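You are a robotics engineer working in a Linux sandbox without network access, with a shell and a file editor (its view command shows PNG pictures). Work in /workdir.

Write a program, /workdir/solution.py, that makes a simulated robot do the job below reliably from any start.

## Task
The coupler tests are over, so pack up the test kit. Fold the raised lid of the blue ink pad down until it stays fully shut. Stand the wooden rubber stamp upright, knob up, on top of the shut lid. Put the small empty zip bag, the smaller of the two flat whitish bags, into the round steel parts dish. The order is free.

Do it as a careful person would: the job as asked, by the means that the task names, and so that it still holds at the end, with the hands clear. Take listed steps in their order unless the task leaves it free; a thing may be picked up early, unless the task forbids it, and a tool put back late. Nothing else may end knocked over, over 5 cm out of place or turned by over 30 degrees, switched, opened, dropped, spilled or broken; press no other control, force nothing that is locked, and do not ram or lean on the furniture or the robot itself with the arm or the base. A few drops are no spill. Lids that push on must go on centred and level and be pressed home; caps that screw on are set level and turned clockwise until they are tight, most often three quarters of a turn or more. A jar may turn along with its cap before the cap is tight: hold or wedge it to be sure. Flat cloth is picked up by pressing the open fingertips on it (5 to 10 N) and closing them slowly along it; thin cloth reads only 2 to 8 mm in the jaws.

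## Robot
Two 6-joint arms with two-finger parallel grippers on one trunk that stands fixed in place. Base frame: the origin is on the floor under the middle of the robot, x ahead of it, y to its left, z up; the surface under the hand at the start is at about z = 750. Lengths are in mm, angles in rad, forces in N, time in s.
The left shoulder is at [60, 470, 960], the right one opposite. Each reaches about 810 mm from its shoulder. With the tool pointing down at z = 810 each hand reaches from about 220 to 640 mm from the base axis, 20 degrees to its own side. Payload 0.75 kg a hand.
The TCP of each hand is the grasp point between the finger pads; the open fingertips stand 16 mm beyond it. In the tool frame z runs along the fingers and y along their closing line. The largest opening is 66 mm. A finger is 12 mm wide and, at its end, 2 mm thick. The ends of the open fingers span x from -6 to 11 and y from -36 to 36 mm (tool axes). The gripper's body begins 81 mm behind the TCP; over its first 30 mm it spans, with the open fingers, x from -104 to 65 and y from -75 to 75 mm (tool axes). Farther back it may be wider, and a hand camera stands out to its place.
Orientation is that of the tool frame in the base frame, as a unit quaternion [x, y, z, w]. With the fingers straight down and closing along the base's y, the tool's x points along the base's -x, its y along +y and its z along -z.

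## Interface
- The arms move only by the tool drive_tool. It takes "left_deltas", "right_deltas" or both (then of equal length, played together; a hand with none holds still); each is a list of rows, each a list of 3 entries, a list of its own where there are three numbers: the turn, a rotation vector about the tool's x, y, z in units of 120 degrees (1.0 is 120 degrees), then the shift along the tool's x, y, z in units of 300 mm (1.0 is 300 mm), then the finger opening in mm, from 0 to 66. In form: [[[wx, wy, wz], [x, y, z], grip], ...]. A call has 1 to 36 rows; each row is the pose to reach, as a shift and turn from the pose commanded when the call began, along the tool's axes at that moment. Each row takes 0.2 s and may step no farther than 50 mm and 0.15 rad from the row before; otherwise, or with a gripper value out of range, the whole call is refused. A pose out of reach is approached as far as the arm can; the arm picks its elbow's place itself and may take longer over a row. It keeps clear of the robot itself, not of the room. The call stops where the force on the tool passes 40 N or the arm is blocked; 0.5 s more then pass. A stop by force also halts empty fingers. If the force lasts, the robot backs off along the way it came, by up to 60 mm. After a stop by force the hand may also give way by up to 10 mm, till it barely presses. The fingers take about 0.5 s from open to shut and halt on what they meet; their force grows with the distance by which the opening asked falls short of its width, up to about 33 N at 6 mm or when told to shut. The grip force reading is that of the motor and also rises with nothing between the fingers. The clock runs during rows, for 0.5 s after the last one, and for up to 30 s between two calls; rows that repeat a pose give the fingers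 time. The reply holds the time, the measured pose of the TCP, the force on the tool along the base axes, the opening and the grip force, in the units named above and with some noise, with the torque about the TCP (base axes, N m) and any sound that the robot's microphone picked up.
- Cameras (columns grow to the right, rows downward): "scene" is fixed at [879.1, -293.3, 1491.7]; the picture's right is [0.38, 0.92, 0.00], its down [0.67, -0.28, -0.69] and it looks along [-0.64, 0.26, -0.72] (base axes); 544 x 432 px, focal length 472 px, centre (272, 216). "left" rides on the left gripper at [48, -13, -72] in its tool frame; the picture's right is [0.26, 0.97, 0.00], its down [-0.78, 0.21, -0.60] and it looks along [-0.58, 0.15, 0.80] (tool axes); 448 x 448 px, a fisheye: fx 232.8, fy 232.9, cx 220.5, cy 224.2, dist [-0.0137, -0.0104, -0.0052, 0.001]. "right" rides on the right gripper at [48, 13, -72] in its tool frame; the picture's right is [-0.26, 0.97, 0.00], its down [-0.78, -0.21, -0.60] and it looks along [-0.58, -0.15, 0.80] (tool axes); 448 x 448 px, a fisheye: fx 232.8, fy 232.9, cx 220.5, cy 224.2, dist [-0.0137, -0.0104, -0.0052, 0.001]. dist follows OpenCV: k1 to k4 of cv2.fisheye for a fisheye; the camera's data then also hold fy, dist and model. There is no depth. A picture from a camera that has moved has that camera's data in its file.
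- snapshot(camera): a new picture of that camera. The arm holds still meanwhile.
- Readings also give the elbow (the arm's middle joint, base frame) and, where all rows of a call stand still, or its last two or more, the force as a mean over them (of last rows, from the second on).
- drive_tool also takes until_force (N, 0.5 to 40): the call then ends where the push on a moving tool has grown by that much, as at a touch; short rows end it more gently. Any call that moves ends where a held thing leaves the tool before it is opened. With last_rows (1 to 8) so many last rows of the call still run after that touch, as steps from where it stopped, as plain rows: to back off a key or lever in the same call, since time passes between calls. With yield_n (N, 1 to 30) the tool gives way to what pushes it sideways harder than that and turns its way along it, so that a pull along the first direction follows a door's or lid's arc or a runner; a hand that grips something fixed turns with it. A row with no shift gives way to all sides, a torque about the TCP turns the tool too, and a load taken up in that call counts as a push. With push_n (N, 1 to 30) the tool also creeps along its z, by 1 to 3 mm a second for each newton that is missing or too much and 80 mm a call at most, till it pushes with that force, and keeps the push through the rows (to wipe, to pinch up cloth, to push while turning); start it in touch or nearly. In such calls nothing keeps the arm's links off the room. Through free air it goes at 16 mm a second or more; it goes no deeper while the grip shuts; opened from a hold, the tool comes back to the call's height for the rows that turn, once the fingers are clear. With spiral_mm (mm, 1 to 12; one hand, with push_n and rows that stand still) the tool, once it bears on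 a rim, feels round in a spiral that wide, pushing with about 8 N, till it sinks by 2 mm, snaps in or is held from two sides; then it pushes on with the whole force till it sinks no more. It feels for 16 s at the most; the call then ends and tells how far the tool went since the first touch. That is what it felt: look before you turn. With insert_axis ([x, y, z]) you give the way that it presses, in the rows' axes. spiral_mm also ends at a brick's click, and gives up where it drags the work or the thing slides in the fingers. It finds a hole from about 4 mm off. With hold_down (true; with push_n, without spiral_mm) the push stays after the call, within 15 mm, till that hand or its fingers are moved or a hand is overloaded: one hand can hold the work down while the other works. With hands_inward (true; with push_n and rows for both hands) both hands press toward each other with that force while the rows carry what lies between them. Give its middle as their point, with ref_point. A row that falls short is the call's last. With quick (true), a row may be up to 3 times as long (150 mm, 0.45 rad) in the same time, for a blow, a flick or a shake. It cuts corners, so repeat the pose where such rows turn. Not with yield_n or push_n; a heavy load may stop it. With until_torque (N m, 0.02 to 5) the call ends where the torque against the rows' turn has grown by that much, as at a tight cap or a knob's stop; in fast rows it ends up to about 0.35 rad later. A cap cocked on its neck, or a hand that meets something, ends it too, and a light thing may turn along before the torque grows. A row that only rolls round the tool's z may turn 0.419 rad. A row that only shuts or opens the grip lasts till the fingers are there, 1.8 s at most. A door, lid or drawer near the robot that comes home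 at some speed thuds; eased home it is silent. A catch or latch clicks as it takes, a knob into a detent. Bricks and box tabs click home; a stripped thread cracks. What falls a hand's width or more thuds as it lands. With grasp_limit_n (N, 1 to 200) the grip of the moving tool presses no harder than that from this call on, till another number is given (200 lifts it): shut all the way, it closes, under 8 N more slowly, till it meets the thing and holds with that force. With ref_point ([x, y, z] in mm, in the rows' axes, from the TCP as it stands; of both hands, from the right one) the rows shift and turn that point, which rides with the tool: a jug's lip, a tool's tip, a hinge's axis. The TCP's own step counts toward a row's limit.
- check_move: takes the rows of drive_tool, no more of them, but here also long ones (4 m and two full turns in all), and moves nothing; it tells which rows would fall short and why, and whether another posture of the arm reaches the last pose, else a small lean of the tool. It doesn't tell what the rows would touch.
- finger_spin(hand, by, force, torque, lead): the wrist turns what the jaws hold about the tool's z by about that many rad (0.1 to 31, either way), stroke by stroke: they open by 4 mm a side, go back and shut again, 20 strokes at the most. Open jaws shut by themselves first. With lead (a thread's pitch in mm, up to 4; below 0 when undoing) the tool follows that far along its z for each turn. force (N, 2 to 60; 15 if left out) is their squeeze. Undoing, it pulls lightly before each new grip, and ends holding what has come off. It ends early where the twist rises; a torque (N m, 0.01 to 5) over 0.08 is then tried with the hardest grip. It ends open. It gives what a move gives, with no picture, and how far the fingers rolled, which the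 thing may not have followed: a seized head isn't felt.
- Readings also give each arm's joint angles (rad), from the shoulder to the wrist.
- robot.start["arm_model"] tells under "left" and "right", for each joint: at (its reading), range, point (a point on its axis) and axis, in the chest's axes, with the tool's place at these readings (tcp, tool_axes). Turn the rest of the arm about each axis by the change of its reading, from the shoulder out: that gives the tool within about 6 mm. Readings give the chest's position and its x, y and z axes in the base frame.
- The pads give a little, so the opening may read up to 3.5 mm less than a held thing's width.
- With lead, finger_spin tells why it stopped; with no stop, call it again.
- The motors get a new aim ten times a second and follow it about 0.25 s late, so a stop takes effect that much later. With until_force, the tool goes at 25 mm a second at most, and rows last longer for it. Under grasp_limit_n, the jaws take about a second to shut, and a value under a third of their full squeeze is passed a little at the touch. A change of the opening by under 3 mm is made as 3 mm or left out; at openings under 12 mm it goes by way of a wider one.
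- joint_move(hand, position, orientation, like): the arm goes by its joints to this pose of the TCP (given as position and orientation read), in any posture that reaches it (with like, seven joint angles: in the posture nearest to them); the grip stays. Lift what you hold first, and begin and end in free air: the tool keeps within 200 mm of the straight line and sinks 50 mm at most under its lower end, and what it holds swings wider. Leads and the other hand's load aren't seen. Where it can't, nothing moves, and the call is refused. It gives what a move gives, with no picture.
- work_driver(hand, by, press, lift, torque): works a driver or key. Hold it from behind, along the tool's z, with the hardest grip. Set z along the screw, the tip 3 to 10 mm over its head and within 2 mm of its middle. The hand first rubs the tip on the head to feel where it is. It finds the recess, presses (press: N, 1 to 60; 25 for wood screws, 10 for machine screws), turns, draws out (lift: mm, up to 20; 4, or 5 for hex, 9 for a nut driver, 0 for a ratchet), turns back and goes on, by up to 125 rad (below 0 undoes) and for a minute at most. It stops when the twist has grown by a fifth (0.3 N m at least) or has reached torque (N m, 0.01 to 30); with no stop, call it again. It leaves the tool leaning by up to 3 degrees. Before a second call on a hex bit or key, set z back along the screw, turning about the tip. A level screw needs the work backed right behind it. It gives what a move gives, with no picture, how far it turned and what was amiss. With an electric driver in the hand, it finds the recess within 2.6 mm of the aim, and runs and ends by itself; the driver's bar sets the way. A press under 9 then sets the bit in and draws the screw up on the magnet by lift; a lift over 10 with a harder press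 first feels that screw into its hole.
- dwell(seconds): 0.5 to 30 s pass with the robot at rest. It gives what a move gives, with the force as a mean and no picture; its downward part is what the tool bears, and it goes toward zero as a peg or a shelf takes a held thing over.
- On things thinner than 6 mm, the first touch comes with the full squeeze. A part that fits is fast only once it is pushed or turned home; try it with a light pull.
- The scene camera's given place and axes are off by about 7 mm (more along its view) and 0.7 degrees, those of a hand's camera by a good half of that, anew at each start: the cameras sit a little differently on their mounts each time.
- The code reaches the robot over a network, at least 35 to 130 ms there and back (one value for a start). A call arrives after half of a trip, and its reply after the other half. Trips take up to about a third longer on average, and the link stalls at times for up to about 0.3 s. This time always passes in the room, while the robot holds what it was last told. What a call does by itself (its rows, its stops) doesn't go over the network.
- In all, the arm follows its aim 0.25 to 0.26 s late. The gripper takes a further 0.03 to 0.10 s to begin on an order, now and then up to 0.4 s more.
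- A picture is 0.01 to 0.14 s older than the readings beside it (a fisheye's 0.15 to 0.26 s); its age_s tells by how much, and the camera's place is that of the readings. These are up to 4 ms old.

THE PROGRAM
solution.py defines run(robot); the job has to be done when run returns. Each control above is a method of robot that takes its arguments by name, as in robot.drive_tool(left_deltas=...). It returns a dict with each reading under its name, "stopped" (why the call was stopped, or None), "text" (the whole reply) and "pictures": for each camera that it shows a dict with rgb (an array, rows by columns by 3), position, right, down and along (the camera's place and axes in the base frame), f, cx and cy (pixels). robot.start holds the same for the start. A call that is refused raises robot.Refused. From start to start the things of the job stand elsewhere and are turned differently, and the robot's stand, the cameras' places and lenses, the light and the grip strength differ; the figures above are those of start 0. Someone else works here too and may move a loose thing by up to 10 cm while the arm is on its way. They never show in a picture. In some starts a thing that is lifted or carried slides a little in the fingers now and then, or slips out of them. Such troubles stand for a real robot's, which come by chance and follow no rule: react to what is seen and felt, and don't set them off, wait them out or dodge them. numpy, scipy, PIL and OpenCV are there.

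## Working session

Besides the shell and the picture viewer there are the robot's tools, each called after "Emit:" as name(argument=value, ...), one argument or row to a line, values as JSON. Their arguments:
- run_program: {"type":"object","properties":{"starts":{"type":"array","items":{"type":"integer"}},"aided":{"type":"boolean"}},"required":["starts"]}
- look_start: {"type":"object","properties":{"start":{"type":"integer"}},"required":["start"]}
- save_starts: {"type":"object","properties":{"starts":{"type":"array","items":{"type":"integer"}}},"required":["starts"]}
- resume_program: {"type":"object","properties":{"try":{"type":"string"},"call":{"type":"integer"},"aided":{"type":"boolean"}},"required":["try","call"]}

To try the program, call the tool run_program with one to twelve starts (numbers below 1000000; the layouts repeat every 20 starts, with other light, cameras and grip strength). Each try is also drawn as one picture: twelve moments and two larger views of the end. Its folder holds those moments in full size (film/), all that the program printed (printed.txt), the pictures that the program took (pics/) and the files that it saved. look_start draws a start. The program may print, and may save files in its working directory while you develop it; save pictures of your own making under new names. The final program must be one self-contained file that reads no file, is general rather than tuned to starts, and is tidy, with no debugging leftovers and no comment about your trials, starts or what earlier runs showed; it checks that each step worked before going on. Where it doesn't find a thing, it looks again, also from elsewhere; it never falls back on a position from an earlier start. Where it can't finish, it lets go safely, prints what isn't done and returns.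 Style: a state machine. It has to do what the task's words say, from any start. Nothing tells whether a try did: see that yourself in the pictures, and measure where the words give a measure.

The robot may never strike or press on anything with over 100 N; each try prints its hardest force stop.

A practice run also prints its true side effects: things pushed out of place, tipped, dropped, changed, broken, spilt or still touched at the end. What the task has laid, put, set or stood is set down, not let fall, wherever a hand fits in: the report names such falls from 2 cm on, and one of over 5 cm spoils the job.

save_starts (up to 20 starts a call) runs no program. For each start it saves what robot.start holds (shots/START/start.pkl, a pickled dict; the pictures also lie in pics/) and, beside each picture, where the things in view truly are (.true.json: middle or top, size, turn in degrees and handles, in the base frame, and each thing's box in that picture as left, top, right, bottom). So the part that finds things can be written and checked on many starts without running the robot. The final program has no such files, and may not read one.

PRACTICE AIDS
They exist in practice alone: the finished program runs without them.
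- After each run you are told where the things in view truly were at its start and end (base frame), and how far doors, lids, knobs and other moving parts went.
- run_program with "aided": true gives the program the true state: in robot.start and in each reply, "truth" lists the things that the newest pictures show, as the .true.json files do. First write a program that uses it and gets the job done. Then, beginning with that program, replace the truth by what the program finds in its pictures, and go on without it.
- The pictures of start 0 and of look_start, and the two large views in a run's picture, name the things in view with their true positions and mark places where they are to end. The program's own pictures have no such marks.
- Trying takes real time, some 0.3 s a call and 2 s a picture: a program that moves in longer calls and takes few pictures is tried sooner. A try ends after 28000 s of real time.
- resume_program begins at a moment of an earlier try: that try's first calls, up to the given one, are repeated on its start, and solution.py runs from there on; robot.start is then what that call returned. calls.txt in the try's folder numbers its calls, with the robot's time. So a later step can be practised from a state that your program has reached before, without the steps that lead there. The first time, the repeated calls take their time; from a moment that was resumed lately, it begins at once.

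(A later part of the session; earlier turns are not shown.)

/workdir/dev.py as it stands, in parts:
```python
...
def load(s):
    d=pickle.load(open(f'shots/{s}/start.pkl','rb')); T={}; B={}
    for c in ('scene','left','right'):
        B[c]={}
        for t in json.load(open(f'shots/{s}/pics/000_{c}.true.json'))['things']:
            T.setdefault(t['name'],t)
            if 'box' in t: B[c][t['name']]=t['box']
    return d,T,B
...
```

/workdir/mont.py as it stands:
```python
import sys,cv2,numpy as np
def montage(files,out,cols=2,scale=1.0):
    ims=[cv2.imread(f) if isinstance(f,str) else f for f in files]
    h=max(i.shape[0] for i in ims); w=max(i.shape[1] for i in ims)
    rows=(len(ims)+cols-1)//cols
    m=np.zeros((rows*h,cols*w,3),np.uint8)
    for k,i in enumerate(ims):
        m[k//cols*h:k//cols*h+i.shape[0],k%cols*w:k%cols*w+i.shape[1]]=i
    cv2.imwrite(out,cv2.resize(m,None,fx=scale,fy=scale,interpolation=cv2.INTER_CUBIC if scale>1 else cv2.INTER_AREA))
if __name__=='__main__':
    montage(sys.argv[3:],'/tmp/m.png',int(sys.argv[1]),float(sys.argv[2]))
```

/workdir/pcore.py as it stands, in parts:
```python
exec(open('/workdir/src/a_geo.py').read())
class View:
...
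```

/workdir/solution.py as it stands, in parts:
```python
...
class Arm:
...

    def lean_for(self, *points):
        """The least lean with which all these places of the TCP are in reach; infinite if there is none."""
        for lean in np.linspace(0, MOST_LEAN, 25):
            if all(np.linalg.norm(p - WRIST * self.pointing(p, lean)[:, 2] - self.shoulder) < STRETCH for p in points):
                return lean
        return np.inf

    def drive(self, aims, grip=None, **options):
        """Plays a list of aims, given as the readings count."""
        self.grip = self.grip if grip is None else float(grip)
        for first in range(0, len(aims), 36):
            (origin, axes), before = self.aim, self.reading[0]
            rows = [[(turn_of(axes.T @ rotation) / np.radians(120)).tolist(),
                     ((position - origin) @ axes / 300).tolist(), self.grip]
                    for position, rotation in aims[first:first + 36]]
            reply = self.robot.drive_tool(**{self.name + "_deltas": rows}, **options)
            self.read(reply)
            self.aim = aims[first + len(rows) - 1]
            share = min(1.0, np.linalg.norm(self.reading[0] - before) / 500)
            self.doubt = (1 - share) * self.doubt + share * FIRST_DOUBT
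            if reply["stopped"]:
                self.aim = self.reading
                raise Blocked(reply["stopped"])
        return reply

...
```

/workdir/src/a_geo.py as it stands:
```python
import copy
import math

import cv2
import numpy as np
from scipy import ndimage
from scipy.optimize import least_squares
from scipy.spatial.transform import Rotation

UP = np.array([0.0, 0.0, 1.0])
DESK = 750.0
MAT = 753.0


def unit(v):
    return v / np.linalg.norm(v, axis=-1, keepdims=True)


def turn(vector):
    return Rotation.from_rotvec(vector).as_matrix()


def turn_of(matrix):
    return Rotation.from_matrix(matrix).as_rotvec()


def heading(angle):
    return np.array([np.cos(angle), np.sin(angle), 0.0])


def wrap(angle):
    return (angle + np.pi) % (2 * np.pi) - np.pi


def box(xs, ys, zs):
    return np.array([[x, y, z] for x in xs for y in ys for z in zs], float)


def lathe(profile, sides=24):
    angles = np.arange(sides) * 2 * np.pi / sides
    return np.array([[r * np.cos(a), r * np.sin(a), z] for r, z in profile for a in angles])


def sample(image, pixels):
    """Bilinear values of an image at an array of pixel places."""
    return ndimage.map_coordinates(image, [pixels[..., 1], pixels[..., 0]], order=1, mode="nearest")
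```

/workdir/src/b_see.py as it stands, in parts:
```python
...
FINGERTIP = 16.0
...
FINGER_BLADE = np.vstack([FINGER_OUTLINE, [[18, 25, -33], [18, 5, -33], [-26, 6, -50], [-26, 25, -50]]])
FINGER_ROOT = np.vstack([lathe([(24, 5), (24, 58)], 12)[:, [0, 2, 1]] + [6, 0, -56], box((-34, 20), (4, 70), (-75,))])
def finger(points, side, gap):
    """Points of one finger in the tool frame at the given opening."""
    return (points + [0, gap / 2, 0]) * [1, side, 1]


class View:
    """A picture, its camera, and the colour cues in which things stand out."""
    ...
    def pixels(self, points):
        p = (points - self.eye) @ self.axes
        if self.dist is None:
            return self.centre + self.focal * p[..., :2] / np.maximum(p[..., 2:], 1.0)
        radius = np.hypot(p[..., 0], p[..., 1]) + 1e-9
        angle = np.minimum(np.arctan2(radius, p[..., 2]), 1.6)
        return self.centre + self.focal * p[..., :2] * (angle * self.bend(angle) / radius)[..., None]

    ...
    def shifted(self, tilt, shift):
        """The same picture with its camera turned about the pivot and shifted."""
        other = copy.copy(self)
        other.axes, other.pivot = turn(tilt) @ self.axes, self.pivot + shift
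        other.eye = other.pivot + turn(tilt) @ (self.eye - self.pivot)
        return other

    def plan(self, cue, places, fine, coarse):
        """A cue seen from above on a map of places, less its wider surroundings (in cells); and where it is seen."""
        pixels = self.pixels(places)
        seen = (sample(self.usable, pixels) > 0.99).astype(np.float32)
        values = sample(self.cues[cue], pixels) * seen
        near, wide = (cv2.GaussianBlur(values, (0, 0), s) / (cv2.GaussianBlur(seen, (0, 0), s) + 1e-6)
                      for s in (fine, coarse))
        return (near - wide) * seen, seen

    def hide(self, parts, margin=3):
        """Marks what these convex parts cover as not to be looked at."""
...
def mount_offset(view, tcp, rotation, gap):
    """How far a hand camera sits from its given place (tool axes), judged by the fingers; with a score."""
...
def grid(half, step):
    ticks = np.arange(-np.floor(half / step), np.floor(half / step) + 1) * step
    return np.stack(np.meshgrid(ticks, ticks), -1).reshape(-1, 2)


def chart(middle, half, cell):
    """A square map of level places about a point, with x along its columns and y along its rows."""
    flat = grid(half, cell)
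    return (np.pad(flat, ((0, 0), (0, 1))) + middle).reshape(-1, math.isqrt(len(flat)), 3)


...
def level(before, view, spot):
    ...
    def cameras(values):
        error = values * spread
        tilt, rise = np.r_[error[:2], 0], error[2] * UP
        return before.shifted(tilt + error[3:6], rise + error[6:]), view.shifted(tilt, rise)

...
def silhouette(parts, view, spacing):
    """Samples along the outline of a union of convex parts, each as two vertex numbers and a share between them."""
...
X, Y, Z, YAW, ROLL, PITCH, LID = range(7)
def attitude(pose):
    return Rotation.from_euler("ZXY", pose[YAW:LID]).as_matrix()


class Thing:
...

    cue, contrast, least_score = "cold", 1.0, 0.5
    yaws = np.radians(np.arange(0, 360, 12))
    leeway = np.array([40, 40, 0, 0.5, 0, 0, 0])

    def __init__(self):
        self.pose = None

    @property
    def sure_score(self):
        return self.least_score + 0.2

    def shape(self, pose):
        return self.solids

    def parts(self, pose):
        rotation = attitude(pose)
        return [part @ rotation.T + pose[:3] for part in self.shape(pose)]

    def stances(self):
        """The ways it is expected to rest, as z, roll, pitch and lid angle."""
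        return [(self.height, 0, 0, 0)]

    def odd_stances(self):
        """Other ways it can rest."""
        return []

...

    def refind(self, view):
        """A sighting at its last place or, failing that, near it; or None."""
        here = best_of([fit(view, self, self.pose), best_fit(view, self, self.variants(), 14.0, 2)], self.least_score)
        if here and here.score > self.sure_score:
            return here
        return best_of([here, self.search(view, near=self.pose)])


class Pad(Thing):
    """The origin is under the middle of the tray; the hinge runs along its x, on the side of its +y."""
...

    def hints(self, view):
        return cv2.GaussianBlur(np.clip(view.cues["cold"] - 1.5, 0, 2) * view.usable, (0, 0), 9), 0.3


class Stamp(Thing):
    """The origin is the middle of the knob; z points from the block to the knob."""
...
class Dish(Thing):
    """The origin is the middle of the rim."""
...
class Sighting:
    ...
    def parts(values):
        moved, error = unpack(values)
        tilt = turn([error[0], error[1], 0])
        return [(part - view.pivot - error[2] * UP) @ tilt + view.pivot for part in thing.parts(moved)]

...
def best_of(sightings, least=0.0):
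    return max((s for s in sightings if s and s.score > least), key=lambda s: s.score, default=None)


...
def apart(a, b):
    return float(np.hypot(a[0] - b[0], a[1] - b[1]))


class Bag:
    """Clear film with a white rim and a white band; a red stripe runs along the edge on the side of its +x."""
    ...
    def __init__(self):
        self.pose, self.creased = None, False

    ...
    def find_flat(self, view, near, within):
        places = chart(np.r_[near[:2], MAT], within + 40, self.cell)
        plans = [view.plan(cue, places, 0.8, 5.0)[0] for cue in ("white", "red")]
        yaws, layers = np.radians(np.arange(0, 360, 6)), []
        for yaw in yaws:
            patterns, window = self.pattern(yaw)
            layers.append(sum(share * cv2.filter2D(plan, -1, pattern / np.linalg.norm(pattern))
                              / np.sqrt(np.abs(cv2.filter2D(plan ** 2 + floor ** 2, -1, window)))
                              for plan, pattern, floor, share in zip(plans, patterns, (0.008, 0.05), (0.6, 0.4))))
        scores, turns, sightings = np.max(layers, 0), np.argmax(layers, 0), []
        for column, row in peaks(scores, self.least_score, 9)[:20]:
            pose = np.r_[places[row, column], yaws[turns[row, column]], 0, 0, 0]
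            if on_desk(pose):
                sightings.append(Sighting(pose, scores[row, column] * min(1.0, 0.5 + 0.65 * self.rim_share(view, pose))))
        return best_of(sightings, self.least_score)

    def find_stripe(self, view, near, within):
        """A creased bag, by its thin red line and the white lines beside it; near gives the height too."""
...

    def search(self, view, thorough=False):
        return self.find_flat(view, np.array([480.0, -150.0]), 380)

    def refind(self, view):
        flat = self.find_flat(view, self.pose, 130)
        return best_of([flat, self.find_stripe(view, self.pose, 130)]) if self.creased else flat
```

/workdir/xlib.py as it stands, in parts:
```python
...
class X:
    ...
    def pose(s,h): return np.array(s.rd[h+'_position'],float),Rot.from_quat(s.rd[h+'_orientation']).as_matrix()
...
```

```bash
cd /workdir && cat > src/c_arm.py <<'E'


# ---------------------------------------------------------------- arms

OPEN = 66.0
DOWN = np.diag([-1.0, 1.0, -1.0])
WRIST, MOST_LEAN, MOST_ROLL = 200.0, np.radians(48), np.radians(155)
TRAVEL = DESK + 165
FRICTION, MOST_PUSH = 5.5, 22.0
FIRST_DOUBT, LEAST_DOUBT = np.diag([0.05, 0.05, 6.0]) ** 2, np.diag([0.006, 0.006, 1.0]) ** 2


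class Setback(Exception):
    """A step did not go as planned."""


def filled(part, count=6):
    """Points all through a convex part."""
    i, j = np.triu_indices(len(part), 1)
    return (part[i] + np.linspace(0, 1, count)[:, None, None] * (part[j] - part[i])).reshape(-1, 3)


def hand_parts(gap):
    return [finger(part, side, gap) for part in (FINGER_BLADE, FINGER_ROOT) for side in (-1, 1)]


class Arm:
    """One arm. Its poses are the readings, corrected by the tilt and height error that its camera has found."""

    def __init__(self, robot, name):
        self.robot, self.name = robot, name
        start = robot.start
        self.shoulder = start["chest position"] + np.array(start["arm_model"][name]["point"][1]) @ start["chest axes"]
        self.home = np.array([280.0, self.shoulder[1], DESK + 250])
        self.error, self.doubt = np.zeros(3), FIRST_DOUBT
        self.mount, self.mount_score = np.zeros(3), 0.0
        self.read(start)
        self.aim, self.grip = self.reading, self.gap

    def read(self, reply):
        self.reading = (np.array(reply[self.name + "_position"], float),
                        Rotation.from_quat(reply[self.name + "_orientation"]).as_matrix())
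        self.gap = float(np.clip(reply[self.name + "_finger_gap"], 0, OPEN))
        self.push = reply.get(self.name + "_mean force", reply[self.name + "_ft_force"])[2]

    @property
    def tilt(self):
        return turn([self.error[0], self.error[1], 0])

    @property
    def position(self):
        return self.reading[0] + self.error[2] * UP

    @property
    def rotation(self):
        return self.tilt @ self.reading[1]

    def view_of(self, picture):
        """A picture of this hand's camera, placed by the fingers in it and by the known error."""
        view = View(picture)
        tcp, rotation = self.reading
        if self.gap > 32 and self.mount_score < 0.85:
            mount, score = mount_offset(view, tcp, rotation, self.gap)
            if score > max(self.mount_score, 0.3):
                self.mount, self.mount_score = mount, score
        view.eye, view.pivot, view.doubt = view.eye + rotation @ self.mount, tcp, self.doubt
        view.hide([part @ rotation.T + tcp for part in hand_parts(self.gap)])
        return view.corrected(self.error)

    def look(self):
        return self.view_of(self.robot.snapshot(camera=self.name)["pictures"][self.name])

    def correct(self, error, doubt=0.0):
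        self.error, self.doubt = self.error + error, doubt + LEAST_DOUBT

    def bearing(self, point):
        return np.arctan2(point[1] - self.shoulder[1], point[0] - self.shoulder[0])

    def pointing(self, point, lean=0.0, roll=0.0):
        """The tool pointing down at a place, leaning away from the shoulder and rolled about its own z."""
        return turn(self.bearing(point) * UP) @ turn([0, -lean, 0]) @ DOWN @ turn(roll * UP)

    def roll_for(self, point, way):
        """The roll that brings the camera to this side of the fingers, as far as the wrist allows."""
        return float(np.clip(wrap(self.bearing(point) + np.pi - np.arctan2(way[1], way[0])), -MOST_ROLL, MOST_ROLL))

    def lean_for(self, *points):
        """The least lean with which these places of the TCP are in easy reach; infinite if there is none."""
        for lean in np.linspace(0, MOST_LEAN, 49):
            wrists = [point - WRIST * self.tilt.T @ self.pointing(point, lean)[:, 2] for point in points]
            if np.linalg.norm(wrists - self.shoulder, axis=1).max() < min(560 + 50 * lean, 594):
                return lean
        return np.inf

    def drive(self, aims, grip=None):
        """Plays a list of aims, given as the readings count."""
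        self.grip = self.grip if grip is None else float(grip)
        for first in range(0, len(aims), 36):
            (origin, axes), before = self.aim, self.reading[0]
            rows = [[(turn_of(axes.T @ rotation) / np.radians(120)).tolist(),
                     ((position - origin) @ axes / 300).tolist(), self.grip]
                    for position, rotation in aims[first:first + 36]]
            reply = self.robot.drive_tool(**{self.name + "_deltas": rows})
            self.read(reply)
            self.aim = aims[first + len(rows) - 1]
            share = min(1.0, np.linalg.norm(self.reading[0] - before) / 500)
            self.doubt = (1 - share) * self.doubt + share * FIRST_DOUBT
            if reply["stopped"] or np.linalg.norm(self.aim[0] - self.reading[0]) > 70:
                self.aim = self.reading
                raise Setback(f"the {self.name} arm was stopped: {reply['stopped'] or 'it fell short'}")

    def line(self, start, end, step):
        rotation = turn_of(start[1].T @ end[1])
        count = int(max(np.linalg.norm(end[0] - start[0]) / step, np.linalg.norm(rotation) / 0.13)) + 1
        return [(start[0] + (end[0] - start[0]) * k / count, start[1] @ turn(rotation * k / count))
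                for k in range(1, count + 1)]

    def go(self, *poses, step=35.0, grip=None):
        """Straight lines through the given poses."""
        aims = [self.aim]
        for position, rotation in poses:
            aims += self.line(aims[-1], (position - self.error[2] * UP, self.tilt.T @ rotation), step)
        self.drive(aims[1:] + [aims[-1]] * 2, grip)

    def nudge(self, position, rotation, step=8.0, grip=None):
        """Shifts the aim by what the tool lacks of a pose, which carries the joints' lag along."""
        lag = np.clip(turn_of(self.reading[1].T @ self.aim[1]), -0.03, 0.03)
        end = self.aim[0] + position - self.position, self.tilt.T @ rotation @ turn(lag)
        self.drive(self.line(self.aim, end, step) + [end], grip)

    def settle(self, position, rotation, within=2.0, step=8.0, grip=None):
        for _ in range(4):
            self.nudge(position, rotation, step, grip)
            if np.linalg.norm(position - self.position) < within:
                break

    def set_grip(self, *openings):
        for opening in openings:
            self.drive([self.aim] * 2, opening)

    def rise(self, height, step=15.0):
        """Straight up to a height, if the tool is below it."""
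        if self.position[2] < height - 3:
            lag = max(self.aim[0][2] - self.reading[0][2], 10.0)
            end = np.r_[self.aim[0][:2], height - self.error[2] + lag], self.aim[1]
            self.drive(self.line(self.aim, end, step) + [end] * 2)

    def travel(self, point, lean=0.0, roll=0.0, grip=None):
        """Up, across and down to a pose, by a way on which the wrist never passes its end."""
        self.rise(TRAVEL - 15, 25.0)
        _, tip, spin = Rotation.from_matrix(self.pointing(self.position).T @ self.rotation).as_euler("XYZ")
        start, end = (np.r_[place[:2], max(place[2], TRAVEL)] for place in (self.position, point))
        poses = []
        for share in np.arange(1, 5) / 4:
            place = start + share * (end - start)
            needed = min(self.lean_for(place), MOST_LEAN)
            poses.append((place, self.pointing(place, max(share * (lean + tip) - tip, needed), spin + share * (roll - spin))))
        self.go(*poses, (point, self.pointing(point, lean, roll)), step=45.0, grip=grip)

    def park(self):
        if apart(self.position, self.home) > 40 or self.position[2] < TRAVEL:
            self.travel(self.home)

    def touch_down(self, lowest, force):
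        """Sinks in small steps until the tool stalls and pushes so much beyond the friction; tells if it did."""
        stalled = 0
        while self.position[2] > lowest:
            before = self.position[2]
            self.drive([(self.aim[0] - 2.5 * UP, self.aim[1])] * 3)
            stalled = stalled + 1 if before - self.position[2] < 0.9 else 0
            if stalled >= 2 and self.push > FRICTION + force or self.push > MOST_PUSH or stalled > 20:
                return True
        return False
E
python3 - <<'E'
import re
p='/workdir/src/b_see.py'; s=open(p).read()
s=s.replace('''    def plan(self, cue, places, fine, coarse):''','''    def corrected(self, error):
        """The same picture with an error of tilt (about x and y) and of height put right."""
        return self.shifted(np.r_[error[:2], 0], error[2] * UP)

    def plan(self, cue, places, fine, coarse):''')
s=s.replace('''        tilt, rise = np.r_[error[:2], 0], error[2] * UP
        return before.shifted(tilt + error[3:6], rise + error[6:]), view.shifted(tilt, rise)''','''        return before.corrected(error).shifted(error[3:6], error[6:]), view.corrected(error)''')
s=s.replace('''    def __init__(self):
        self.pose = None

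    @property''','''    def __init__(self):
        self.pose, self.lost = None, True

    @property''')
s=s.replace('''        self.pose, self.creased = None, False''','''        self.pose, self.lost, self.creased = None, True, False''')
s=s.replace('''    def refind(self, view):
        flat = self.find_flat(view, self.pose, 130)
        return best_of([flat, self.find_stripe(view, self.pose, 130)]) if self.creased else flat''','''    def refind(self, view):
        """A sighting at its last place or, if it is a clear one, near it; or None."""
        flat = self.find_flat(view, self.pose, 130)
        if flat and flat.score > 0.55:
            return flat
        here = self.find_flat(view, self.pose, 0)
        if here and here.score > 0.48 or not self.creased:
            return here
        return self.find_stripe(view, self.pose, 130) or here''')
s=s.replace('''    def search(self, view, thorough=False):
        return self.find_flat(view, np.array([480.0, -150.0]), 380)''','''    def search(self, view, thorough=False):
        middle = np.array([480.0, -150.0, MAT])
        flat = self.find_flat(view, middle, 380)
        return best_of([flat, self.find_stripe(view, middle, 380)]) if self.creased else flat''')
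s=s.replace('''    def hints(self, view):
        return cv2.GaussianBlur(np.clip(view.cues["cold"] - 1.5''','''    @property
    def forward(self):
        """The level way from the hinge to the front of the tray."""
        return heading(self.pose[YAW] - np.pi / 2)

    @property
    def pivot(self):
        return self.pose[:3] + attitude(self.pose) @ self.hinge

    def hints(self, view):
        return cv2.GaussianBlur(np.clip(view.cues["cold"] - 1.5''')
open(p,'w').write(s)
E
cat > src/d_job.py <<'E'


# ---------------------------------------------------------------- the job

SHUT = np.radians(5)
MOVED = 15.0
TRIES = 7
KNOB_IN_HAND = np.array([2.5, 0.0, -6.0])
LOOKOUTS = [(470, -150), (300, -330), (320, -40), (320, 180), (520, -380), (520, 120)]
TASKS = {"lid": "the lid of the ink pad is not shut", "stamp": "the stamp does not stand on the shut lid",
         "bag": "the zip bag is not in the dish"}


class Stroke:
    """How shut fingers fold the lid: they rise along its top edge till it is upright, then follow its back."""

    radius = 55.0

    def __init__(self, arm, pad, stamp, dish):
        self.pad = pad
        pivot, forward = pad.pivot, pad.forward
        lean = min(arm.lean_for(pivot - 55 * forward + 100 * UP, pivot + 60 * forward + 30 * UP), MOST_LEAN)
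        self.rotation = arm.pointing(pivot, lean, arm.roll_for(pivot, forward))
        self.blades = np.vstack([filled(part, 12) for part in hand_parts(0)[:2]]) @ self.rotation.T
        self.low = self.blades[:, 2].min()
        others = [part for thing in (stamp, dish) if thing.pose is not None for part in thing.parts(thing.pose)]
        obstacles = cKDTree(np.vstack([filled(part, 4) for part in others] or [np.zeros(3)]))
        hand = np.vstack([filled(part, 5) for part in hand_parts(0)]) @ self.rotation.T

        def merit(shift):
            self.shift = shift
            places = [self.start(), self.place(np.pi / 2), self.place(np.pi / 4), self.place(0)]
            return min(min(obstacles.query(hand + place)[0].min() for place in places), 22) - 0.2 * abs(shift)

        self.shift = max(np.arange(-42, 43, 6), key=merit)

    def place(self, angle):
        """Where the TCP is when the fingers touch the lid at this angle."""
        forward, raised = self.pad.forward, angle > np.pi / 2
        radius = self.pad.lid_length if raised else self.radius
        ahead, height = radius * np.cos(angle) - 8 * np.sin(angle), radius * np.sin(angle) + 8 * np.cos(angle)
        depth = min(np.interp(np.degrees(angle), [90, 110], [16, 26]), height + 3) * raised
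        front = (self.blades[self.blades[:, 2] < self.low + depth + 0.5] @ forward).max()
        return (self.pad.pivot + (ahead - front) * forward + (height - depth - self.low) * UP
                + self.shift * np.cross(UP, forward))

    def start(self):
        angle = self.pad.pose[LID]
        place = self.place(angle) - 12 * self.pad.forward + 12 * max(np.cos(angle), -0.4) * UP
        return np.r_[place[:2], max(place[2], DESK + 5 - self.low)]


class Job:
    """The states of the work. Each does one step, checks it and returns the next state."""

    def __init__(self, robot):
        self.robot = robot
        self.left, self.right = Arm(robot, "left"), Arm(robot, "right")
        self.arms, self.arm = (self.left, self.right), self.right
        self.pad, self.stamp, self.dish, self.bag = Pad(), Stamp(), Dish(), Bag()
        self.task, self.done, self.tries = None, set(), dict.fromkeys(TASKS, TRIES)
        self.load, self.hold, self.stroke, self.relay = None, None, None, None
        self.reviewed, self.missed = False, set()

    # ------------------------------------------------------------ helpers

    def take(self, arm):
        """Makes an arm the working one and gets the other out of its way."""
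        for other in self.arms:
            if other is not arm:
                self.arm = other
                other.park()
        self.arm = arm
        return arm

    def nearest(self, *points):
        return min(self.arms, key=lambda arm: max(apart(arm.shoulder, point) for point in points))

    def lean(self, *points):
        lean = self.arm.lean_for(*points)
        if lean > MOST_LEAN:
            raise Setback("the place is out of reach")
        return lean

    def sight(self, thing, view, leeway=np.inf):
        """Takes over where a thing is seen; it is a setback if it is gone or has moved beyond the leeway."""
        sighting = thing.refind(view)
        if not sighting:
            thing.lost = leeway == np.inf
            raise Setback(f"the {thing.name} is not in sight")
        moved, thing.pose, thing.lost = apart(sighting.pose, thing.pose), sighting.pose, False
        if sighting.doubt is not None and sighting.score > thing.least_score + 0.1:
            self.arm.correct(sighting.error, sighting.doubt)
            view = view.corrected(sighting.error)
            view.doubt = self.arm.doubt
        if moved > leeway:
            raise Setback(f"the {thing.name} has moved")
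        return view

    def hover(self, point, height, roll=0.0, grip=None):
        """Brings the working hand to where it looks down at a place from this far off."""
        lean = min(self.arm.lean_for(point + 0.5 * height * UP), MOST_LEAN)
        self.arm.travel(point - height * self.arm.pointing(point, lean)[:, 2], lean, roll, grip)

    def on_lid(self):
        """Whether the stamp stands upright and well within the shut lid."""
        x, y, z = (self.stamp.pose[:3] - self.pad.pose[:3]) @ attitude(self.pad.pose)
        return (abs(x) < 25 and abs(y) < 13 and abs(z - self.pad.top - self.stamp.foot) < 8
                and attitude(self.stamp.pose)[2, 2] > 0.98 and self.pad.pose[LID] < SHUT)

    def holding(self):
        return self.load is not None and self.arm.gap > (15 if self.load is self.stamp else 0.4)

    # ------------------------------------------------------------ finding things and choosing work

    def survey(self):
        pictures = self.robot.start["pictures"]
        views = [View(pictures["scene"])] + [arm.view_of(pictures[arm.name]) for arm in self.arms]
        for thing, count in ((self.pad, 3), (self.stamp, 3), (self.dish, 3), (self.bag, 1)):
            sighting = best_of([thing.search(view) for view in views[:count]])
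            if sighting:
                thing.pose, thing.lost = sighting.pose, sighting.score < thing.sure_score
        return self.choose

    def choose(self):
        possible = ["lid"] + ["stamp"] * ("lid" in self.done) + ["bag"]
        self.task = next((task for task in possible if task not in self.done and self.tries[task] > 0), None)
        if self.task is None:
            return self.finish if self.reviewed else self.review
        self.tries[self.task] -= 1
        self.reviewed = False
        return self.search

    def search(self):
        """Looks for what the task needs and is lost: from the fixed camera first, then from the lookouts."""
        needs, state = {"lid": ([self.pad], self.reach_lid), "stamp": ([self.stamp, self.pad], self.reach_stamp),
                        "bag": ([self.bag, self.dish], self.reach_bag)}[self.task]
        for thing in needs:
            if thing.lost:
                best = None
                for view in self.outlooks(thing):
                    best = best_of([best, thing.search(view, thorough=thing in self.missed)])
                    if best and best.score >= thing.sure_score + 0.1 * (view.dist is None and thing in self.missed):
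                        break
                self.missed.add(thing)
                if not best:
                    raise Setback(f"the {thing.name} is nowhere to be seen")
                thing.pose, thing.lost = best.pose, False
        return state

    def outlooks(self, thing):
        self.take(self.right).park()
        yield View(self.robot.snapshot(camera="scene")["pictures"]["scene"])
        for spot in sorted(LOOKOUTS, key=lambda spot: 0 if thing.pose is None else apart(spot, thing.pose)):
            self.take(self.nearest(spot))
            self.hover(np.r_[spot, DESK], 200, grip=OPEN)
            yield self.arm.look()

    # ------------------------------------------------------------ the lid

    def reach_lid(self):
        pad = self.pad
        arm = self.take(self.nearest(pad.pose))
        self.hover(pad.pivot, 160, arm.roll_for(pad.pivot, pad.forward), OPEN)
        before = pad.pose
        view = self.sight(pad, arm.look())
        if apart(pad.pose, before) > 45 or abs(wrap(pad.pose[YAW] - before[YAW])) > 0.5:
            raise Setback("the ink pad has moved")
        if not self.stamp.lost and apart(self.stamp.pose, pad.pose) < 200:
            self.stamp.pose = (self.stamp.refind(view) or self.stamp).pose
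        self.stroke = stroke = Stroke(arm, pad, self.stamp, self.dish)
        arm.go((stroke.start() + 50 * UP, stroke.rotation), grip=0)
        self.sight(pad, arm.look(), MOVED)
        arm.settle(stroke.start(), stroke.rotation, within=3.0)
        self.sight(pad, arm.look(), MOVED / 2)
        return self.fold_lid

    def fold_lid(self):
        arm, pad, stroke = self.arm, self.pad, self.stroke
        angle, checks = pad.pose[LID] + np.radians(4), list(np.radians([102, 84, 60, 35]))
        while angle > np.radians(2):
            arm.nudge(stroke.place(angle), stroke.rotation, step=4.0)
            if checks and angle < checks[0]:
                checks = [check for check in checks if check < angle]
                pad.pose[LID] = min(angle, pad.pose[LID])
                self.sight(pad, arm.look(), MOVED)
                if pad.pose[LID] > angle + np.radians(20):
                    raise Setback("the lid does not follow the fingers")
            angle -= np.radians(4 if angle > np.pi / 2 else 6 if angle > 0.3 else 3)
        return self.press_lid

    def press_lid(self):
        arm, pad = self.arm, self.pad
        touched = arm.touch_down(self.stroke.place(0)[2] - 9, 5.0)
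        arm.rise(arm.position[2] + 30, 6.0)
        pad.pose[LID] = 0.0
        arm.rise(DESK + 95)
        self.sight(pad, arm.look())
        if not touched or pad.pose[LID] > SHUT:
            raise Setback("the lid is not fully shut")
        pad.pose[LID] = 0.0
        self.done.add("lid")
        return self.choose

    # ------------------------------------------------------------ the stamp

    def knob_goal(self):
        """Where the knob is to end: over the lid or, on the way to the other hand, over a free spot of the desk."""
        if self.relay is not None:
            return np.r_[self.relay, self.stamp.height]
        return self.pad.pose[:3] + (self.pad.top + self.stamp.foot) * UP

    def free_spot(self):
        spots = [spot for spot in grid(200, 20) + [340, 0] if 260 < spot[0] < 430 and all(
            thing.pose is None or apart(spot, thing.pose) > 135 for thing in (self.pad, self.dish))]
        return min(spots, key=lambda spot: apart(spot, (340, 0)), default=self.stamp.pose[:2])

    def reach_stamp(self):
        stamp, self.relay = self.stamp, None
        arm = self.nearest(stamp.pose, self.pad.pose)
        if arm.lean_for(stamp.pose[:3] + 40 * UP, self.knob_goal() + 30 * UP) > MOST_LEAN:
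            arm, self.relay = self.nearest(stamp.pose), self.free_spot()
        self.take(arm)

        def grasp():
            knob, goal = stamp.pose[:3], self.knob_goal()
            spare = arm.lean_for(knob + 40 * UP, goal + 30 * UP + 40 * heading(arm.bearing(goal)))
            rotation = arm.pointing(knob, max(self.lean(knob + 40 * UP, goal + 30 * UP), min(spare, np.radians(30))))
            return knob - rotation @ KNOB_IN_HAND, rotation

        self.hover(stamp.pose[:3], 115, grip=OPEN)
        self.sight(stamp, arm.look())
        position, rotation = grasp()
        arm.go((np.r_[position[:2], arm.position[2] - 15] - 30 * rotation[:, 2] * [1, 1, 0], rotation),
               (position - 50 * rotation[:, 2], rotation))
        self.sight(stamp, arm.look(), MOVED)
        arm.settle(*grasp(), within=3.0)
        self.sight(stamp, arm.look(), MOVED)
        position, rotation = grasp()
        if np.linalg.norm(position - arm.position) > 2.5:
            arm.settle(position, rotation)
        return self.grip_stamp

    def grip_stamp(self):
        arm, stamp = self.arm, self.stamp
        arm.set_grip(36, 15)
        self.load = stamp
        if not self.holding():
            raise Setback("the fingers missed the knob")
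        offset = (stamp.pose[:3] - arm.position) @ arm.rotation
        self.hold = offset * [1, 0, 1], arm.rotation.T @ attitude(stamp.pose)
        arm.rise(arm.position[2] + self.knob_goal()[2] + 14 - stamp.pose[Z], 8.0)
        return self.carry_stamp

    def look_past_stamp(self):
        """Finds how the stamp sits in the fingers, and gives the picture with the stamp hidden."""
        arm, stamp = self.arm, self.stamp
        view = arm.look()
        angles = Rotation.from_matrix(arm.rotation @ self.hold[1]).as_euler("ZXY")
        stamp.pose = np.r_[arm.position + arm.rotation @ self.hold[0], angles, 0]
        sighting = fit(view, stamp, stamp.pose, [4, 4, 6, 0.25, 0.15, 0.15, 0], 1e-4 * LEAST_DOUBT, (14, 8, 5, 3, 2))
        if sighting.score > stamp.least_score:
            stamp.pose = sighting.pose
            self.hold = (stamp.pose[:3] - arm.position) @ arm.rotation, arm.rotation.T @ attitude(stamp.pose)
        view.hide(stamp.parts(stamp.pose), 5)
        return view

    def setting(self, clearance):
        """The tool's pose that has the held stamp upright and so far above its goal."""
        arm, goal = self.arm, self.knob_goal() + clearance * UP
        rotation = turn((arm.bearing(goal) - arm.bearing(arm.position)) * UP) @ arm.rotation
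        rotation = turn(np.cross(rotation @ self.hold[1][:, 2], UP)) @ rotation
        return goal - rotation @ self.hold[0], rotation

    def carry_stamp(self):
        arm = self.arm
        for _ in range(3):
            position, rotation = self.setting(14)
            if not arm.reaches(position, rotation):
                self.relay = self.free_spot()
                position, rotation = self.setting(14)
            way = np.linspace(arm.position, position, 12)
            for thing, top in ((self.pad, DESK + self.pad.top), (self.dish, self.dish.height)):
                if thing.pose is not None and min(apart(place, thing.pose) for place in way) < 115:
                    position[2] = max(position[2], self.setting(top + 14 + self.stamp.foot - self.knob_goal()[2])[0][2])
            arm.rise(position[2] - 3, 8.0)
            arm.go((position + 6 * UP, rotation), step=22.0)
            view = self.look_past_stamp()
            if self.relay is None:
                self.sight(self.pad, view)
            if apart(self.stamp.pose, self.knob_goal()) < 25:
                return self.set_stamp
        raise Setback("the stamp does not get over its place")

    def set_stamp(self):
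        arm = self.arm
        arm.settle(*self.setting(8), within=3.0)
        view = self.look_past_stamp()
        if self.relay is None:
            self.sight(self.pad, view, MOVED)
        position, rotation = self.setting(5)
        if apart(position, arm.position) > 4 or np.linalg.norm(turn_of(rotation.T @ arm.rotation)) > 0.04:
            arm.settle(position, rotation, within=3.0)
        if not arm.touch_down(position[2] - 15, 3.0):
            raise Setback("the stamp meets nothing to stand on")
        self.stamp.pose = np.r_[(arm.position + arm.rotation @ self.hold[0])[:2], self.knob_goal()[2],
                                self.stamp.pose[YAW], 0, 0, 0]
        self.load = None
        arm.set_grip(22, 32, OPEN)
        arm.rise(arm.position[2] + 60, 10.0)
        return self.check_stamp

    def check_stamp(self):
        view = self.sight(self.stamp, self.arm.look())
        if self.relay is None:
            view.hide(self.stamp.parts(self.stamp.pose))
            self.sight(self.pad, view)
            if self.pad.pose[LID] > 2 * SHUT:
                self.done.discard("lid")
            if not self.on_lid():
                raise Setback("the stamp does not stand well on the lid")
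            self.done.add("stamp")
        return self.choose

    # ------------------------------------------------------------ the bag

    def pinch(self, clearance):
        """The tool's pose that has both fingertips level and so far above the bag."""
        spot = self.bag.pose[:3]
        lean = self.lean(spot + 25 * UP)
        rotation = self.arm.pointing(spot, lean)
        return spot + clearance * UP - rotation @ [np.interp(lean, [0, 0.1], [4.5, 9.5]), 0, FINGERTIP], rotation

    def reach_bag(self):
        bag, arm = self.bag, self.take(self.right)
        self.hover(bag.pose[:3], 145, grip=44 if bag.creased else 36)
        view = self.sight(bag, arm.look())
        levelled = False
        for back, clearance in ((50, 0), (0, 14)):
            position, rotation = self.pinch(clearance)
            if back:
                arm.go((position - back * rotation[:, 2], rotation))
            else:
                arm.settle(position, rotation, within=3.0)
            before, view = view, arm.look()
            error = level(before, view, bag.pose[:3])
            if error is not None:
                arm.correct(error)
                view, levelled = view.corrected(error), True
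            self.sight(bag, view, MOVED + 10 * bag.creased)
        if not levelled:
            raise Setback("the slope of the hand is not known")
        return self.pinch_bag

    def pinch_bag(self):
        arm, bag = self.arm, self.bag
        position, rotation = self.pinch(6)
        arm.settle(position, rotation, within=3.0)
        if not arm.touch_down(position[2] - 18, 6.5):
            raise Setback("the fingers do not meet the desk")
        arm.set_grip(30, 20, 12, 0)
        self.load, bag.creased = bag, True
        arm.rise(arm.position[2] + 35, 8.0)
        if not self.holding():
            raise Setback("the pinch missed the bag")
        return self.carry_bag

    def over_dish(self, height):
        spot = np.r_[self.dish.pose[:2], height]
        rotation = self.arm.pointing(spot, self.lean(spot + 60 * UP))
        return spot - FINGERTIP * rotation[:, 2], rotation

    def carry_bag(self):
        arm, dish = self.arm, self.dish
        position, rotation = self.over_dish(dish.height + 45)
        short = position + unit((arm.position - position) * [1, 1, 0]) * min(200, apart(arm.position, position))
        low = np.r_[short[:2], arm.position[2] + 10]
        arm.go((low, arm.pointing(low, self.lean(short))), (short + 8 * UP, arm.pointing(short, self.lean(short))),
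               (position + 8 * UP, rotation), step=25.0)
        self.sight(dish, arm.look())
        arm.go(self.over_dish(dish.height + 30), step=20.0)
        self.sight(dish, arm.look(), MOVED)
        return self.drop_bag

    def drop_bag(self):
        arm, dish = self.arm, self.dish
        arm.settle(*self.over_dish(dish.floor + 12), within=3.0)
        self.sight(dish, arm.look(), MOVED)
        if not self.holding():
            raise Setback("the bag has slipped out")
        self.load, self.bag.pose = None, np.r_[dish.pose[:2], dish.floor, 0, 0, 0, 0]
        arm.set_grip(8, 16, 28, 44)
        arm.rise(dish.floor + 85, 10.0)
        return self.check_bag

    def check_bag(self):
        bag, dish = self.bag, self.dish
        for roll in (None, 1.5, -1.5):
            if roll:
                self.hover(np.r_[dish.pose[:2], dish.floor], 110, roll)
            view = self.sight(dish, self.arm.look())
            floor = np.r_[dish.pose[:2], dish.floor]
            sighting = bag.find_stripe(view, floor, 50) or bag.find_flat(view, floor, 10)
            if sighting and apart(sighting.pose, floor) < 50:
                bag.pose = sighting.pose
                self.done.add("bag")
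                return self.choose
        bag.lost = True
        raise Setback("the bag is not seen in the dish")

    # ------------------------------------------------------------ setbacks and the end

    def recover(self):
        """Goes on with a thing that is still held, or else lets go low down and gets clear."""
        arm = self.arm
        if self.holding() and self.tries[self.task] > 0 and not (self.pad if self.load is self.stamp else self.dish).lost:
            self.tries[self.task] -= 1
            if self.load is self.bag:
                arm.rise(self.dish.height + 45 + FINGERTIP)
                return self.carry_bag
            return self.carry_stamp
        if self.load is not None:
            if self.holding():
                arm.touch_down(DESK, 3.0)
            self.load.pose[:2], self.load = arm.position[:2], None
            arm.set_grip(44)
        arm.rise(TRAVEL)
        return self.choose

    def review(self):
        """Sees that the lid and the stamp are still as they were left."""
        self.reviewed = True
        if "stamp" in self.done:
            self.done.remove("stamp")
            self.take(self.nearest(self.pad.pose))
            self.hover(self.stamp.pose[:3], 90, grip=OPEN)
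            self.relay = None
            return self.check_stamp
        return self.choose

    def finish(self):
        for arm in self.arms:
            self.arm = arm
            arm.park()
        return None


def run(robot):
    job = Job(robot)
    state, setbacks = job.survey, 0
    while state and setbacks < 40:
        try:
            state = state()
        except (Setback, robot.Refused) as setback:
            print(f"{state.__name__}: {setback}")
            state, setbacks = job.recover, setbacks + 1
    undone = [text for task, text in TASKS.items() if task not in job.done]
    print("Not done: " + "; ".join(undone) if undone else "Done.")
E
python3 - <<'E'
p='/workdir/src/c_arm.py'; s=open(p).read()
old=s[s.index('    def lean_for(self'):s.index('    def drive(self')]
new='''    def reaches(self, position, rotation, stretch=598.0):
        return np.linalg.norm(position - WRIST * self.tilt.T @ rotation[:, 2] - self.shoulder) < stretch

    def lean_for(self, *points):
        """The least lean with which these places of the TCP are in easy reach; infinite if there is none."""
        for lean in np.linspace(0, MOST_LEAN, 49):
            if all(self.reaches(point, self.pointing(point, lean), min(560 + 50 * lean, 594)) for point in points):
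                return lean
        return np.inf

'''
open(p,'w').write(s.replace(old,new))
p='/workdir/src/a_geo.py'; s=open(p).read()
open(p,'w').write(s.replace('from scipy.spatial.transform','from scipy.spatial import cKDTree\nfrom scipy.spatial.transform'))
p='/workdir/src/b_see.py'; s=open(p).read()
s=s.replace('''        places = chart(np.r_[near[:2], MAT], within + 40, self.cell)''','''        places = chart(near[:3], within + 40, self.cell)''')
open(p,'w').write(s)
E
cat > src/z_dev.py <<'E'


# ---- dev harness
import pickle,traceback,functools
np.set_printoptions(suppress=True,precision=1,linewidth=170)
class Rec:
    def __init__(s,robot):
        s.r=robot; s.start=robot.start; s.Refused=robot.Refused; s.log=[('start',{},robot.start)]
    def __getattr__(s,n):
        f=getattr(s.r,n)
        def call(**kw):
            try: r=f(**kw)
            except s.Refused as e:
                s.log.append((n,kw,str(e))); raise
            s.log.append((n,kw,r))
            x=[l for l in r['text'].split('\n') if not l.startswith(('left','right','chest','time_s'))]
            if n=='drive_tool':
                h=list(kw)[0][:-7]
                note('   ',h[0],len(list(kw.values())[0]),np.array(r[h+'_position']),'gap',r[h+'_finger_gap'],'F',np.array(r.get(h+'_mean force',r[h+'_ft_force'])),*x)
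            return r
        return call
OUT=None; REC=None
def note(*a): print(len(REC.log)-1,*a,file=OUT)
def traced(name):
    f=getattr(Job,name)
    @functools.wraps(f)
    def g(self):
        note('==',name,self.arm.name)
        try: return f(self)
        except Setback as e: note('!!',e); raise
    setattr(Job,name,g)
for n in 'survey choose search reach_lid fold_lid press_lid reach_stamp grip_stamp carry_stamp set_stamp check_stamp reach_bag pinch_bag carry_bag drop_bag check_bag recover review finish'.split(): traced(n)
def show(s): return s and (round(float(s.score),2),s.pose[:3],np.degrees(s.pose[3:]),'err',np.r_[np.degrees(s.error[:2]),s.error[2]])
SEEN=[]
def watched(cls,name):
    f=getattr(cls,name)
    def g(self,view,*a,**k):
        r=f(self,view,*a,**k); note(' >',self.name,name,*(show(r) or ['none'])); SEEN.append((len(REC.log)-1,self,view,r)); return r
    setattr(cls,name,g)
for c in(Thing,Bag):
    for n in('search','refind'): watched(c,n)
watched(Bag,'find_stripe')
_level=level
def level(*a):
    r=_level(*a); note(' > level',None if r is None else np.r_[np.degrees(r[:2]),r[2]]); return r
_fit=fit
def fit(view,thing,pose,leeway=None,*a,**k):
    r=_fit(view,thing,pose,leeway,*a,**k)
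    if leeway is not None: note(' > held',*show(r),'moved',r.pose[:3]-pose[:3],np.degrees(r.pose[3:6]-pose[3:6])); SEEN.append((len(REC.log)-1,thing,copy.deepcopy(view),r))
    return r
_run=run
def run(robot):
    global OUT,REC
    REC=Rec(robot)
    with open('out.txt','w') as OUT:
        try: _run(REC)
        except Exception: traceback.print_exc(file=OUT); raise
        finally:
            pickle.dump(REC.log,open('log.pkl','wb'))
            tiles=[]
            for k,th,v,s in SEEN:
                im=np.zeros((448,448,3),np.uint8); src=(v.rgb[...,::-1]*(0.6+0.4*v.usable[...,None])).astype(np.uint8)
                if s is not None:
                    if isinstance(th,Bag):
                        pts=box((-22.5,0,22.5),(-26,0,26),(0,))@turn(s.pose[3]*UP).T+s.pose[:3]
                        for p in v.pixels(pts): cv2.circle(src,tuple(int(a) for a in p+.5),2,(0,255,0),-1)
                    else:
                        tilt=turn([s.error[0],s.error[1],0]); ps=[(p-v.pivot-s.error[2]*UP)@tilt+v.pivot for p in th.parts(s.pose)]
                        i,j,w=silhouette(ps,v,5); V=np.vstack(ps)
                        for p in v.pixels(V[i]+w*(V[j]-V[i])): cv2.circle(src,tuple(int(a) for a in p+.5),1,(0,255,0),-1)
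                im=cv2.resize(src,(336,336),interpolation=cv2.INTER_AREA)
                cv2.putText(im,f'{k} {th.name} {s.score if s else 0:.2f}',(3,14),0,0.5,(0,255,255),1); tiles.append((k,im))
            pickle.dump(tiles,open('tiles.pkl','wb'))
E
cat > build.sh <<'E'
#!/bin/sh
cd /workdir; cat src/a_geo.py src/b_see.py src/c_arm.py src/d_job.py > solution.py
[ "$1" = dev ] && cat src/z_dev.py >> solution.py
python3 -c "import solution" && wc -l solution.py
E
cat > tiles.py <<'E'
import sys,pickle
from mont import montage
T=pickle.load(open(f'runs/{sys.argv[1]}/tiles.pkl','rb')); a,b=int(sys.argv[2]),int(sys.argv[3])
montage([im for k,im in T if a<=k<=b][:20],'/tmp/m.png',4,float(sys.argv[4]) if len(sys.argv)>4 else 1)
E
rm src/z_test.py; chmod +x build.sh; ./build.sh dev
```

```text
1301 solution.py
```

Emit:
run_program(
  starts=[0,15],
  aided=true,
)

```text
start 0: the program ran to its end; ended at 284 s after 229 calls; force stops 0; side effects: none; picture: runs/010_start0/film.png
truly, at the start (base frame, mm): ink pad lid middle [336.0, 201.0, 790.0], turned to 110.5 degrees (shut 0.0, open 178.0); rubber stamp middle [278.0, -85.0, 788.0], turned -59.0 degrees; ink pad middle [281.0, 193.0, 757.0], turned -82.0 degrees; zip bag middle [613.0, -102.0, 754.0], its own corners [[586.0, -79.0, 753.0], [594.0, -131.0, 754.0], [639.0, -124.0, 754.0], [632.0, -73.0, 753.0]], 100% lying open; dish top [267.0, -262.0, 764.0], turned -137.0 degrees; tweezers middle [503.0, 234.0, 757.0], turned -58.0 degrees; tweezers leg middle [505.0, 239.0, 757.0], turned to -0.0 degrees (shut 0.0, open 5.0); steel parts dish middle [267.0, -262.0, 771.0], turned -137.0 degrees; black height gauge middle [529.0, -39.0, 763.0], turned -154.0 degrees; scratched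 height gauge middle [545.0, 19.0, 759.0], turned 180.0 degrees; studded height gauge middle [566.0, -16.0, 759.0], turned -82.0 degrees; cross screwdriver middle [620.0, 410.0, 765.0], turned -4.0 degrees; grey height gauge middle [586.0, 26.0, 760.0], turned -53.0 degrees; desk lamp head middle [766.0, 179.0, 1170.0], turned to -0.0 degrees (shut -25.0, open 50.0); blister pack middle [643.0, 119.0, 756.0], turned -96.0 degrees
truly, at the end (base frame, mm): ink pad lid middle [256.0, 205.0, 766.0], turned to -0.0 degrees (shut 0.0, open 178.0); rubber stamp middle [253.0, 205.0, 806.0], turned -38.0 degrees; ink pad middle [256.0, 205.0, 757.0], turned -82.0 degrees; zip bag middle [259.0, -263.0, 771.0], its own corners [[244.0, -245.0, 765.0], [247.0, -291.0, 765.0], [280.0, -269.0, 764.0], [269.0, -238.0, 780.0]], 61% lying open; dish top [267.0, -262.0, 764.0], turned -137.0 degrees; sprue offcut middle [283.0, -264.0, 765.0], turned -114.0 degrees; steel parts dish middle [267.0, -262.0, 771.0], turned -137.0 degrees; model shunter middle [510.0, -535.0, 794.0], turned -90.0 degrees; sprue offcut middle [252.0, -259.0, 765.0], turned -99.0 degrees; tweezers middle [503.0, 234.0, 757.0], turned -58.0 degrees; speed knob middle [621.0, -562.0, 818.0], turned to 0.0 degrees (shut 0.0, open 270.0); open wagon middle [510.0, -720.0, 785.0], turned -90.0 degrees; direction slider middle [601.0, -640.0, 815.0], slid to 18.0 (shut 0.0, open 18.0); cross screwdriver middle [620.0, 410.0, 765.0], turned -4.0 degrees; leaflet bag middle [580.0, -270.0, 753.0], its own corners [[541.0, -229.0, 753.0], [536.0, -306.0, 753.0], [619.0, -312.0, 753.0], [624.0, -234.0, 753.0]], 100% lying open; art brush middle [630.0, 480.0, 755.0], turned 7.0 degrees
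truly, parts that move: ink pad lid turns from 0 (shut) to 178 (open) degrees: 110.5 at the start, -0 to 110.5 on the way, -0 at the end; tweezers leg turns from 0 (shut) to 5 (open) degrees: -0 at the start, -0 to -0 on the way, -0 at the end; desk lamp head turns from -25 (shut) to 50 (open) degrees: -0 at the start, -0 to -0 on the way, -0 at the end; speed knob turns from 0 (shut) to 270 (open) degrees: 0 at the start, 0 to 0 on the way, 0 at the end; keyboard second alt key slides from 0 (shut) to 4 (open) mm: -0 at the start, -0 to -0 on the way, -0 at the end; keyboard fn key slides from 0 (shut) to 4 (open) mm: -0 at the start, -0 to -0 on the way, -0 at the end; keyboard menu key slides from 0 (shut) to 4 (open) mm: -0 at the start, -0 to -0 on the way, -0 at the end; model shunter axle turns from 0 (shut) to 360 (open) degrees: 0 at the start, 0 to 0 on the way, 0 at the end
check_stamp: the stamp does not stand well on the lid
set_stamp: the stamp meets nothing to stand on
set_stamp: the stamp meets nothing to stand on
set_stamp: the stamp meets nothing to stand on
set_stamp: the stamp meets nothing to stand on
set_stamp: the stamp meets nothing to stand on
set_stamp: the stamp meets nothing to stand on
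Not done: the stamp does not stand on the shut lid

start 15: the program ran to its end; ended at 420 s after 307 calls; force stops 0; side effects: none; picture: runs/010_start15/film.png
truly, at the start (base frame, mm): ink pad lid middle [270.0, 29.0, 790.0], turned to 110.5 degrees (shut 0.0, open 178.0); rubber stamp middle [262.0, -6.0, 788.0], turned 88.0 degrees; ink pad middle [273.0, 84.0, 757.0], turned 177.0 degrees; zip bag middle [563.0, -152.0, 754.0], its own corners [[536.0, -129.0, 753.0], [544.0, -181.0, 754.0], [589.0, -174.0, 754.0], [582.0, -122.0, 753.0]], 100% lying open; dish top [272.0, -278.0, 764.0], turned -167.0 degrees; sprue offcut middle [261.0, -268.0, 765.0], turned -132.0 degrees; steel parts dish middle [272.0, -278.0, 771.0], turned -167.0 degrees; sprue offcut middle [285.0, -287.0, 765.0], turned -146.0 degrees; black height gauge middle [479.0, -88.0, 763.0], turned -154.0 degrees; tweezers middle [453.0, 184.0, 757.0], turned -58.0 degrees; tweezers leg middle [455.0, 189.0, 757.0], turned to -0.0 degrees (shut 0.0, open 5.0); whisker coupler middle [515.0, -9.0, 760.0], turned 95.0 degrees; scratched height gauge middle [495.0, -31.0, 759.0], turned 180.0 degrees; studded height gauge middle [516.0, -66.0, 759.0], turned -82.0 degrees; coupler box middle [533.0, 4.0, 754.0], turned -132.0 degrees; grey height gauge middle [536.0, -24.0, 760.0], turned -53.0 degrees
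truly, at the end (base frame, mm): ink pad lid middle [264.0, 114.0, 766.0], turned to -0.0 degrees (shut 0.0, open 178.0); rubber stamp middle [262.0, 110.0, 806.0], turned 90.0 degrees; ink pad middle [264.0, 114.0, 757.0], turned 173.0 degrees; zip bag middle [262.0, -282.0, 773.0], its own corners [[245.0, -269.0, 764.0], [252.0, -308.0, 777.0], [281.0, -288.0, 764.0], [272.0, -259.0, 786.0]], 46% lying open; dish top [272.0, -278.0, 764.0], turned -167.0 degrees; model shunter middle [460.0, -585.0, 794.0], turned -90.0 degrees; sprue offcut middle [285.0, -287.0, 765.0], turned -147.0 degrees; steel parts dish middle [272.0, -278.0, 771.0], turned -167.0 degrees; sprue offcut middle [261.0, -268.0, 765.0], turned -131.0 degrees; speed knob middle [571.0, -612.0, 818.0], turned to 0.0 degrees (shut 0.0, open 270.0); leaflet bag middle [530.0, -320.0, 753.0], its own corners [[491.0, -278.0, 753.0], [486.0, -356.0, 753.0], [569.0, -362.0, 753.0], [574.0, -284.0, 753.0]], 100% lying open; cross screwdriver middle [570.0, 360.0, 765.0], turned -4.0 degrees; tweezers middle [453.0, 184.0, 757.0], turned -58.0 degrees; tweezers leg middle [455.0, 189.0, 757.0], turned to -0.0 degrees (shut 0.0, open 5.0); open wagon middle [460.0, -770.0, 785.0], turned -90.0 degrees; pencil middle [610.0, 325.0, 754.0], turned 1.0 degrees
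truly, parts that move: ink pad lid turns from 0 (shut) to 178 (open) degrees: 110.5 at the start, -0 to 110.5 on the way, -0 at the end; tweezers leg turns from 0 (shut) to 5 (open) degrees: -0 at the start, -0 to -0 on the way, -0 at the end; speed knob turns from 0 (shut) to 270 (open) degrees: 0 at the start, 0 to 0 on the way, 0 at the end; keyboard second alt key slides from 0 (shut) to 4 (open) mm: -0 at the start, -0 to -0 on the way, -0 at the end; keyboard space key slides from 0 (shut) to 4 (open) mm: -0 at the start, -0 to -0 on the way, -0 at the end; model shunter axle turns from 0 (shut) to 360 (open) degrees: 0 at the start, 0 to 0 on the way, 0 at the end; model shunter axle turns from 0 (shut) to 360 (open) degrees: 0 at the start, 0 to 0 on the way, 0 at the end; model shunter axle turns from 0 (shut) to 360 (open) degrees: 0 at the start, 0 to 0 on the way, 0 at the end
check_stamp: the stamp does not stand well on the lid
check_stamp: the stamp does not stand well on the lid
check_stamp: the stamp does not stand well on the lid
check_stamp: the stamp does not stand well on the lid
check_stamp: the stamp does not stand well on the lid
check_stamp: the stamp does not stand well on the lid
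set_stamp: the stamp meets nothing to stand on
recover: the left arm was stopped: stopped in row 3 (left hand): the held thing left the tool; the commanded pose is now the measured one
Not done: the stamp does not stand on the shut lid
```

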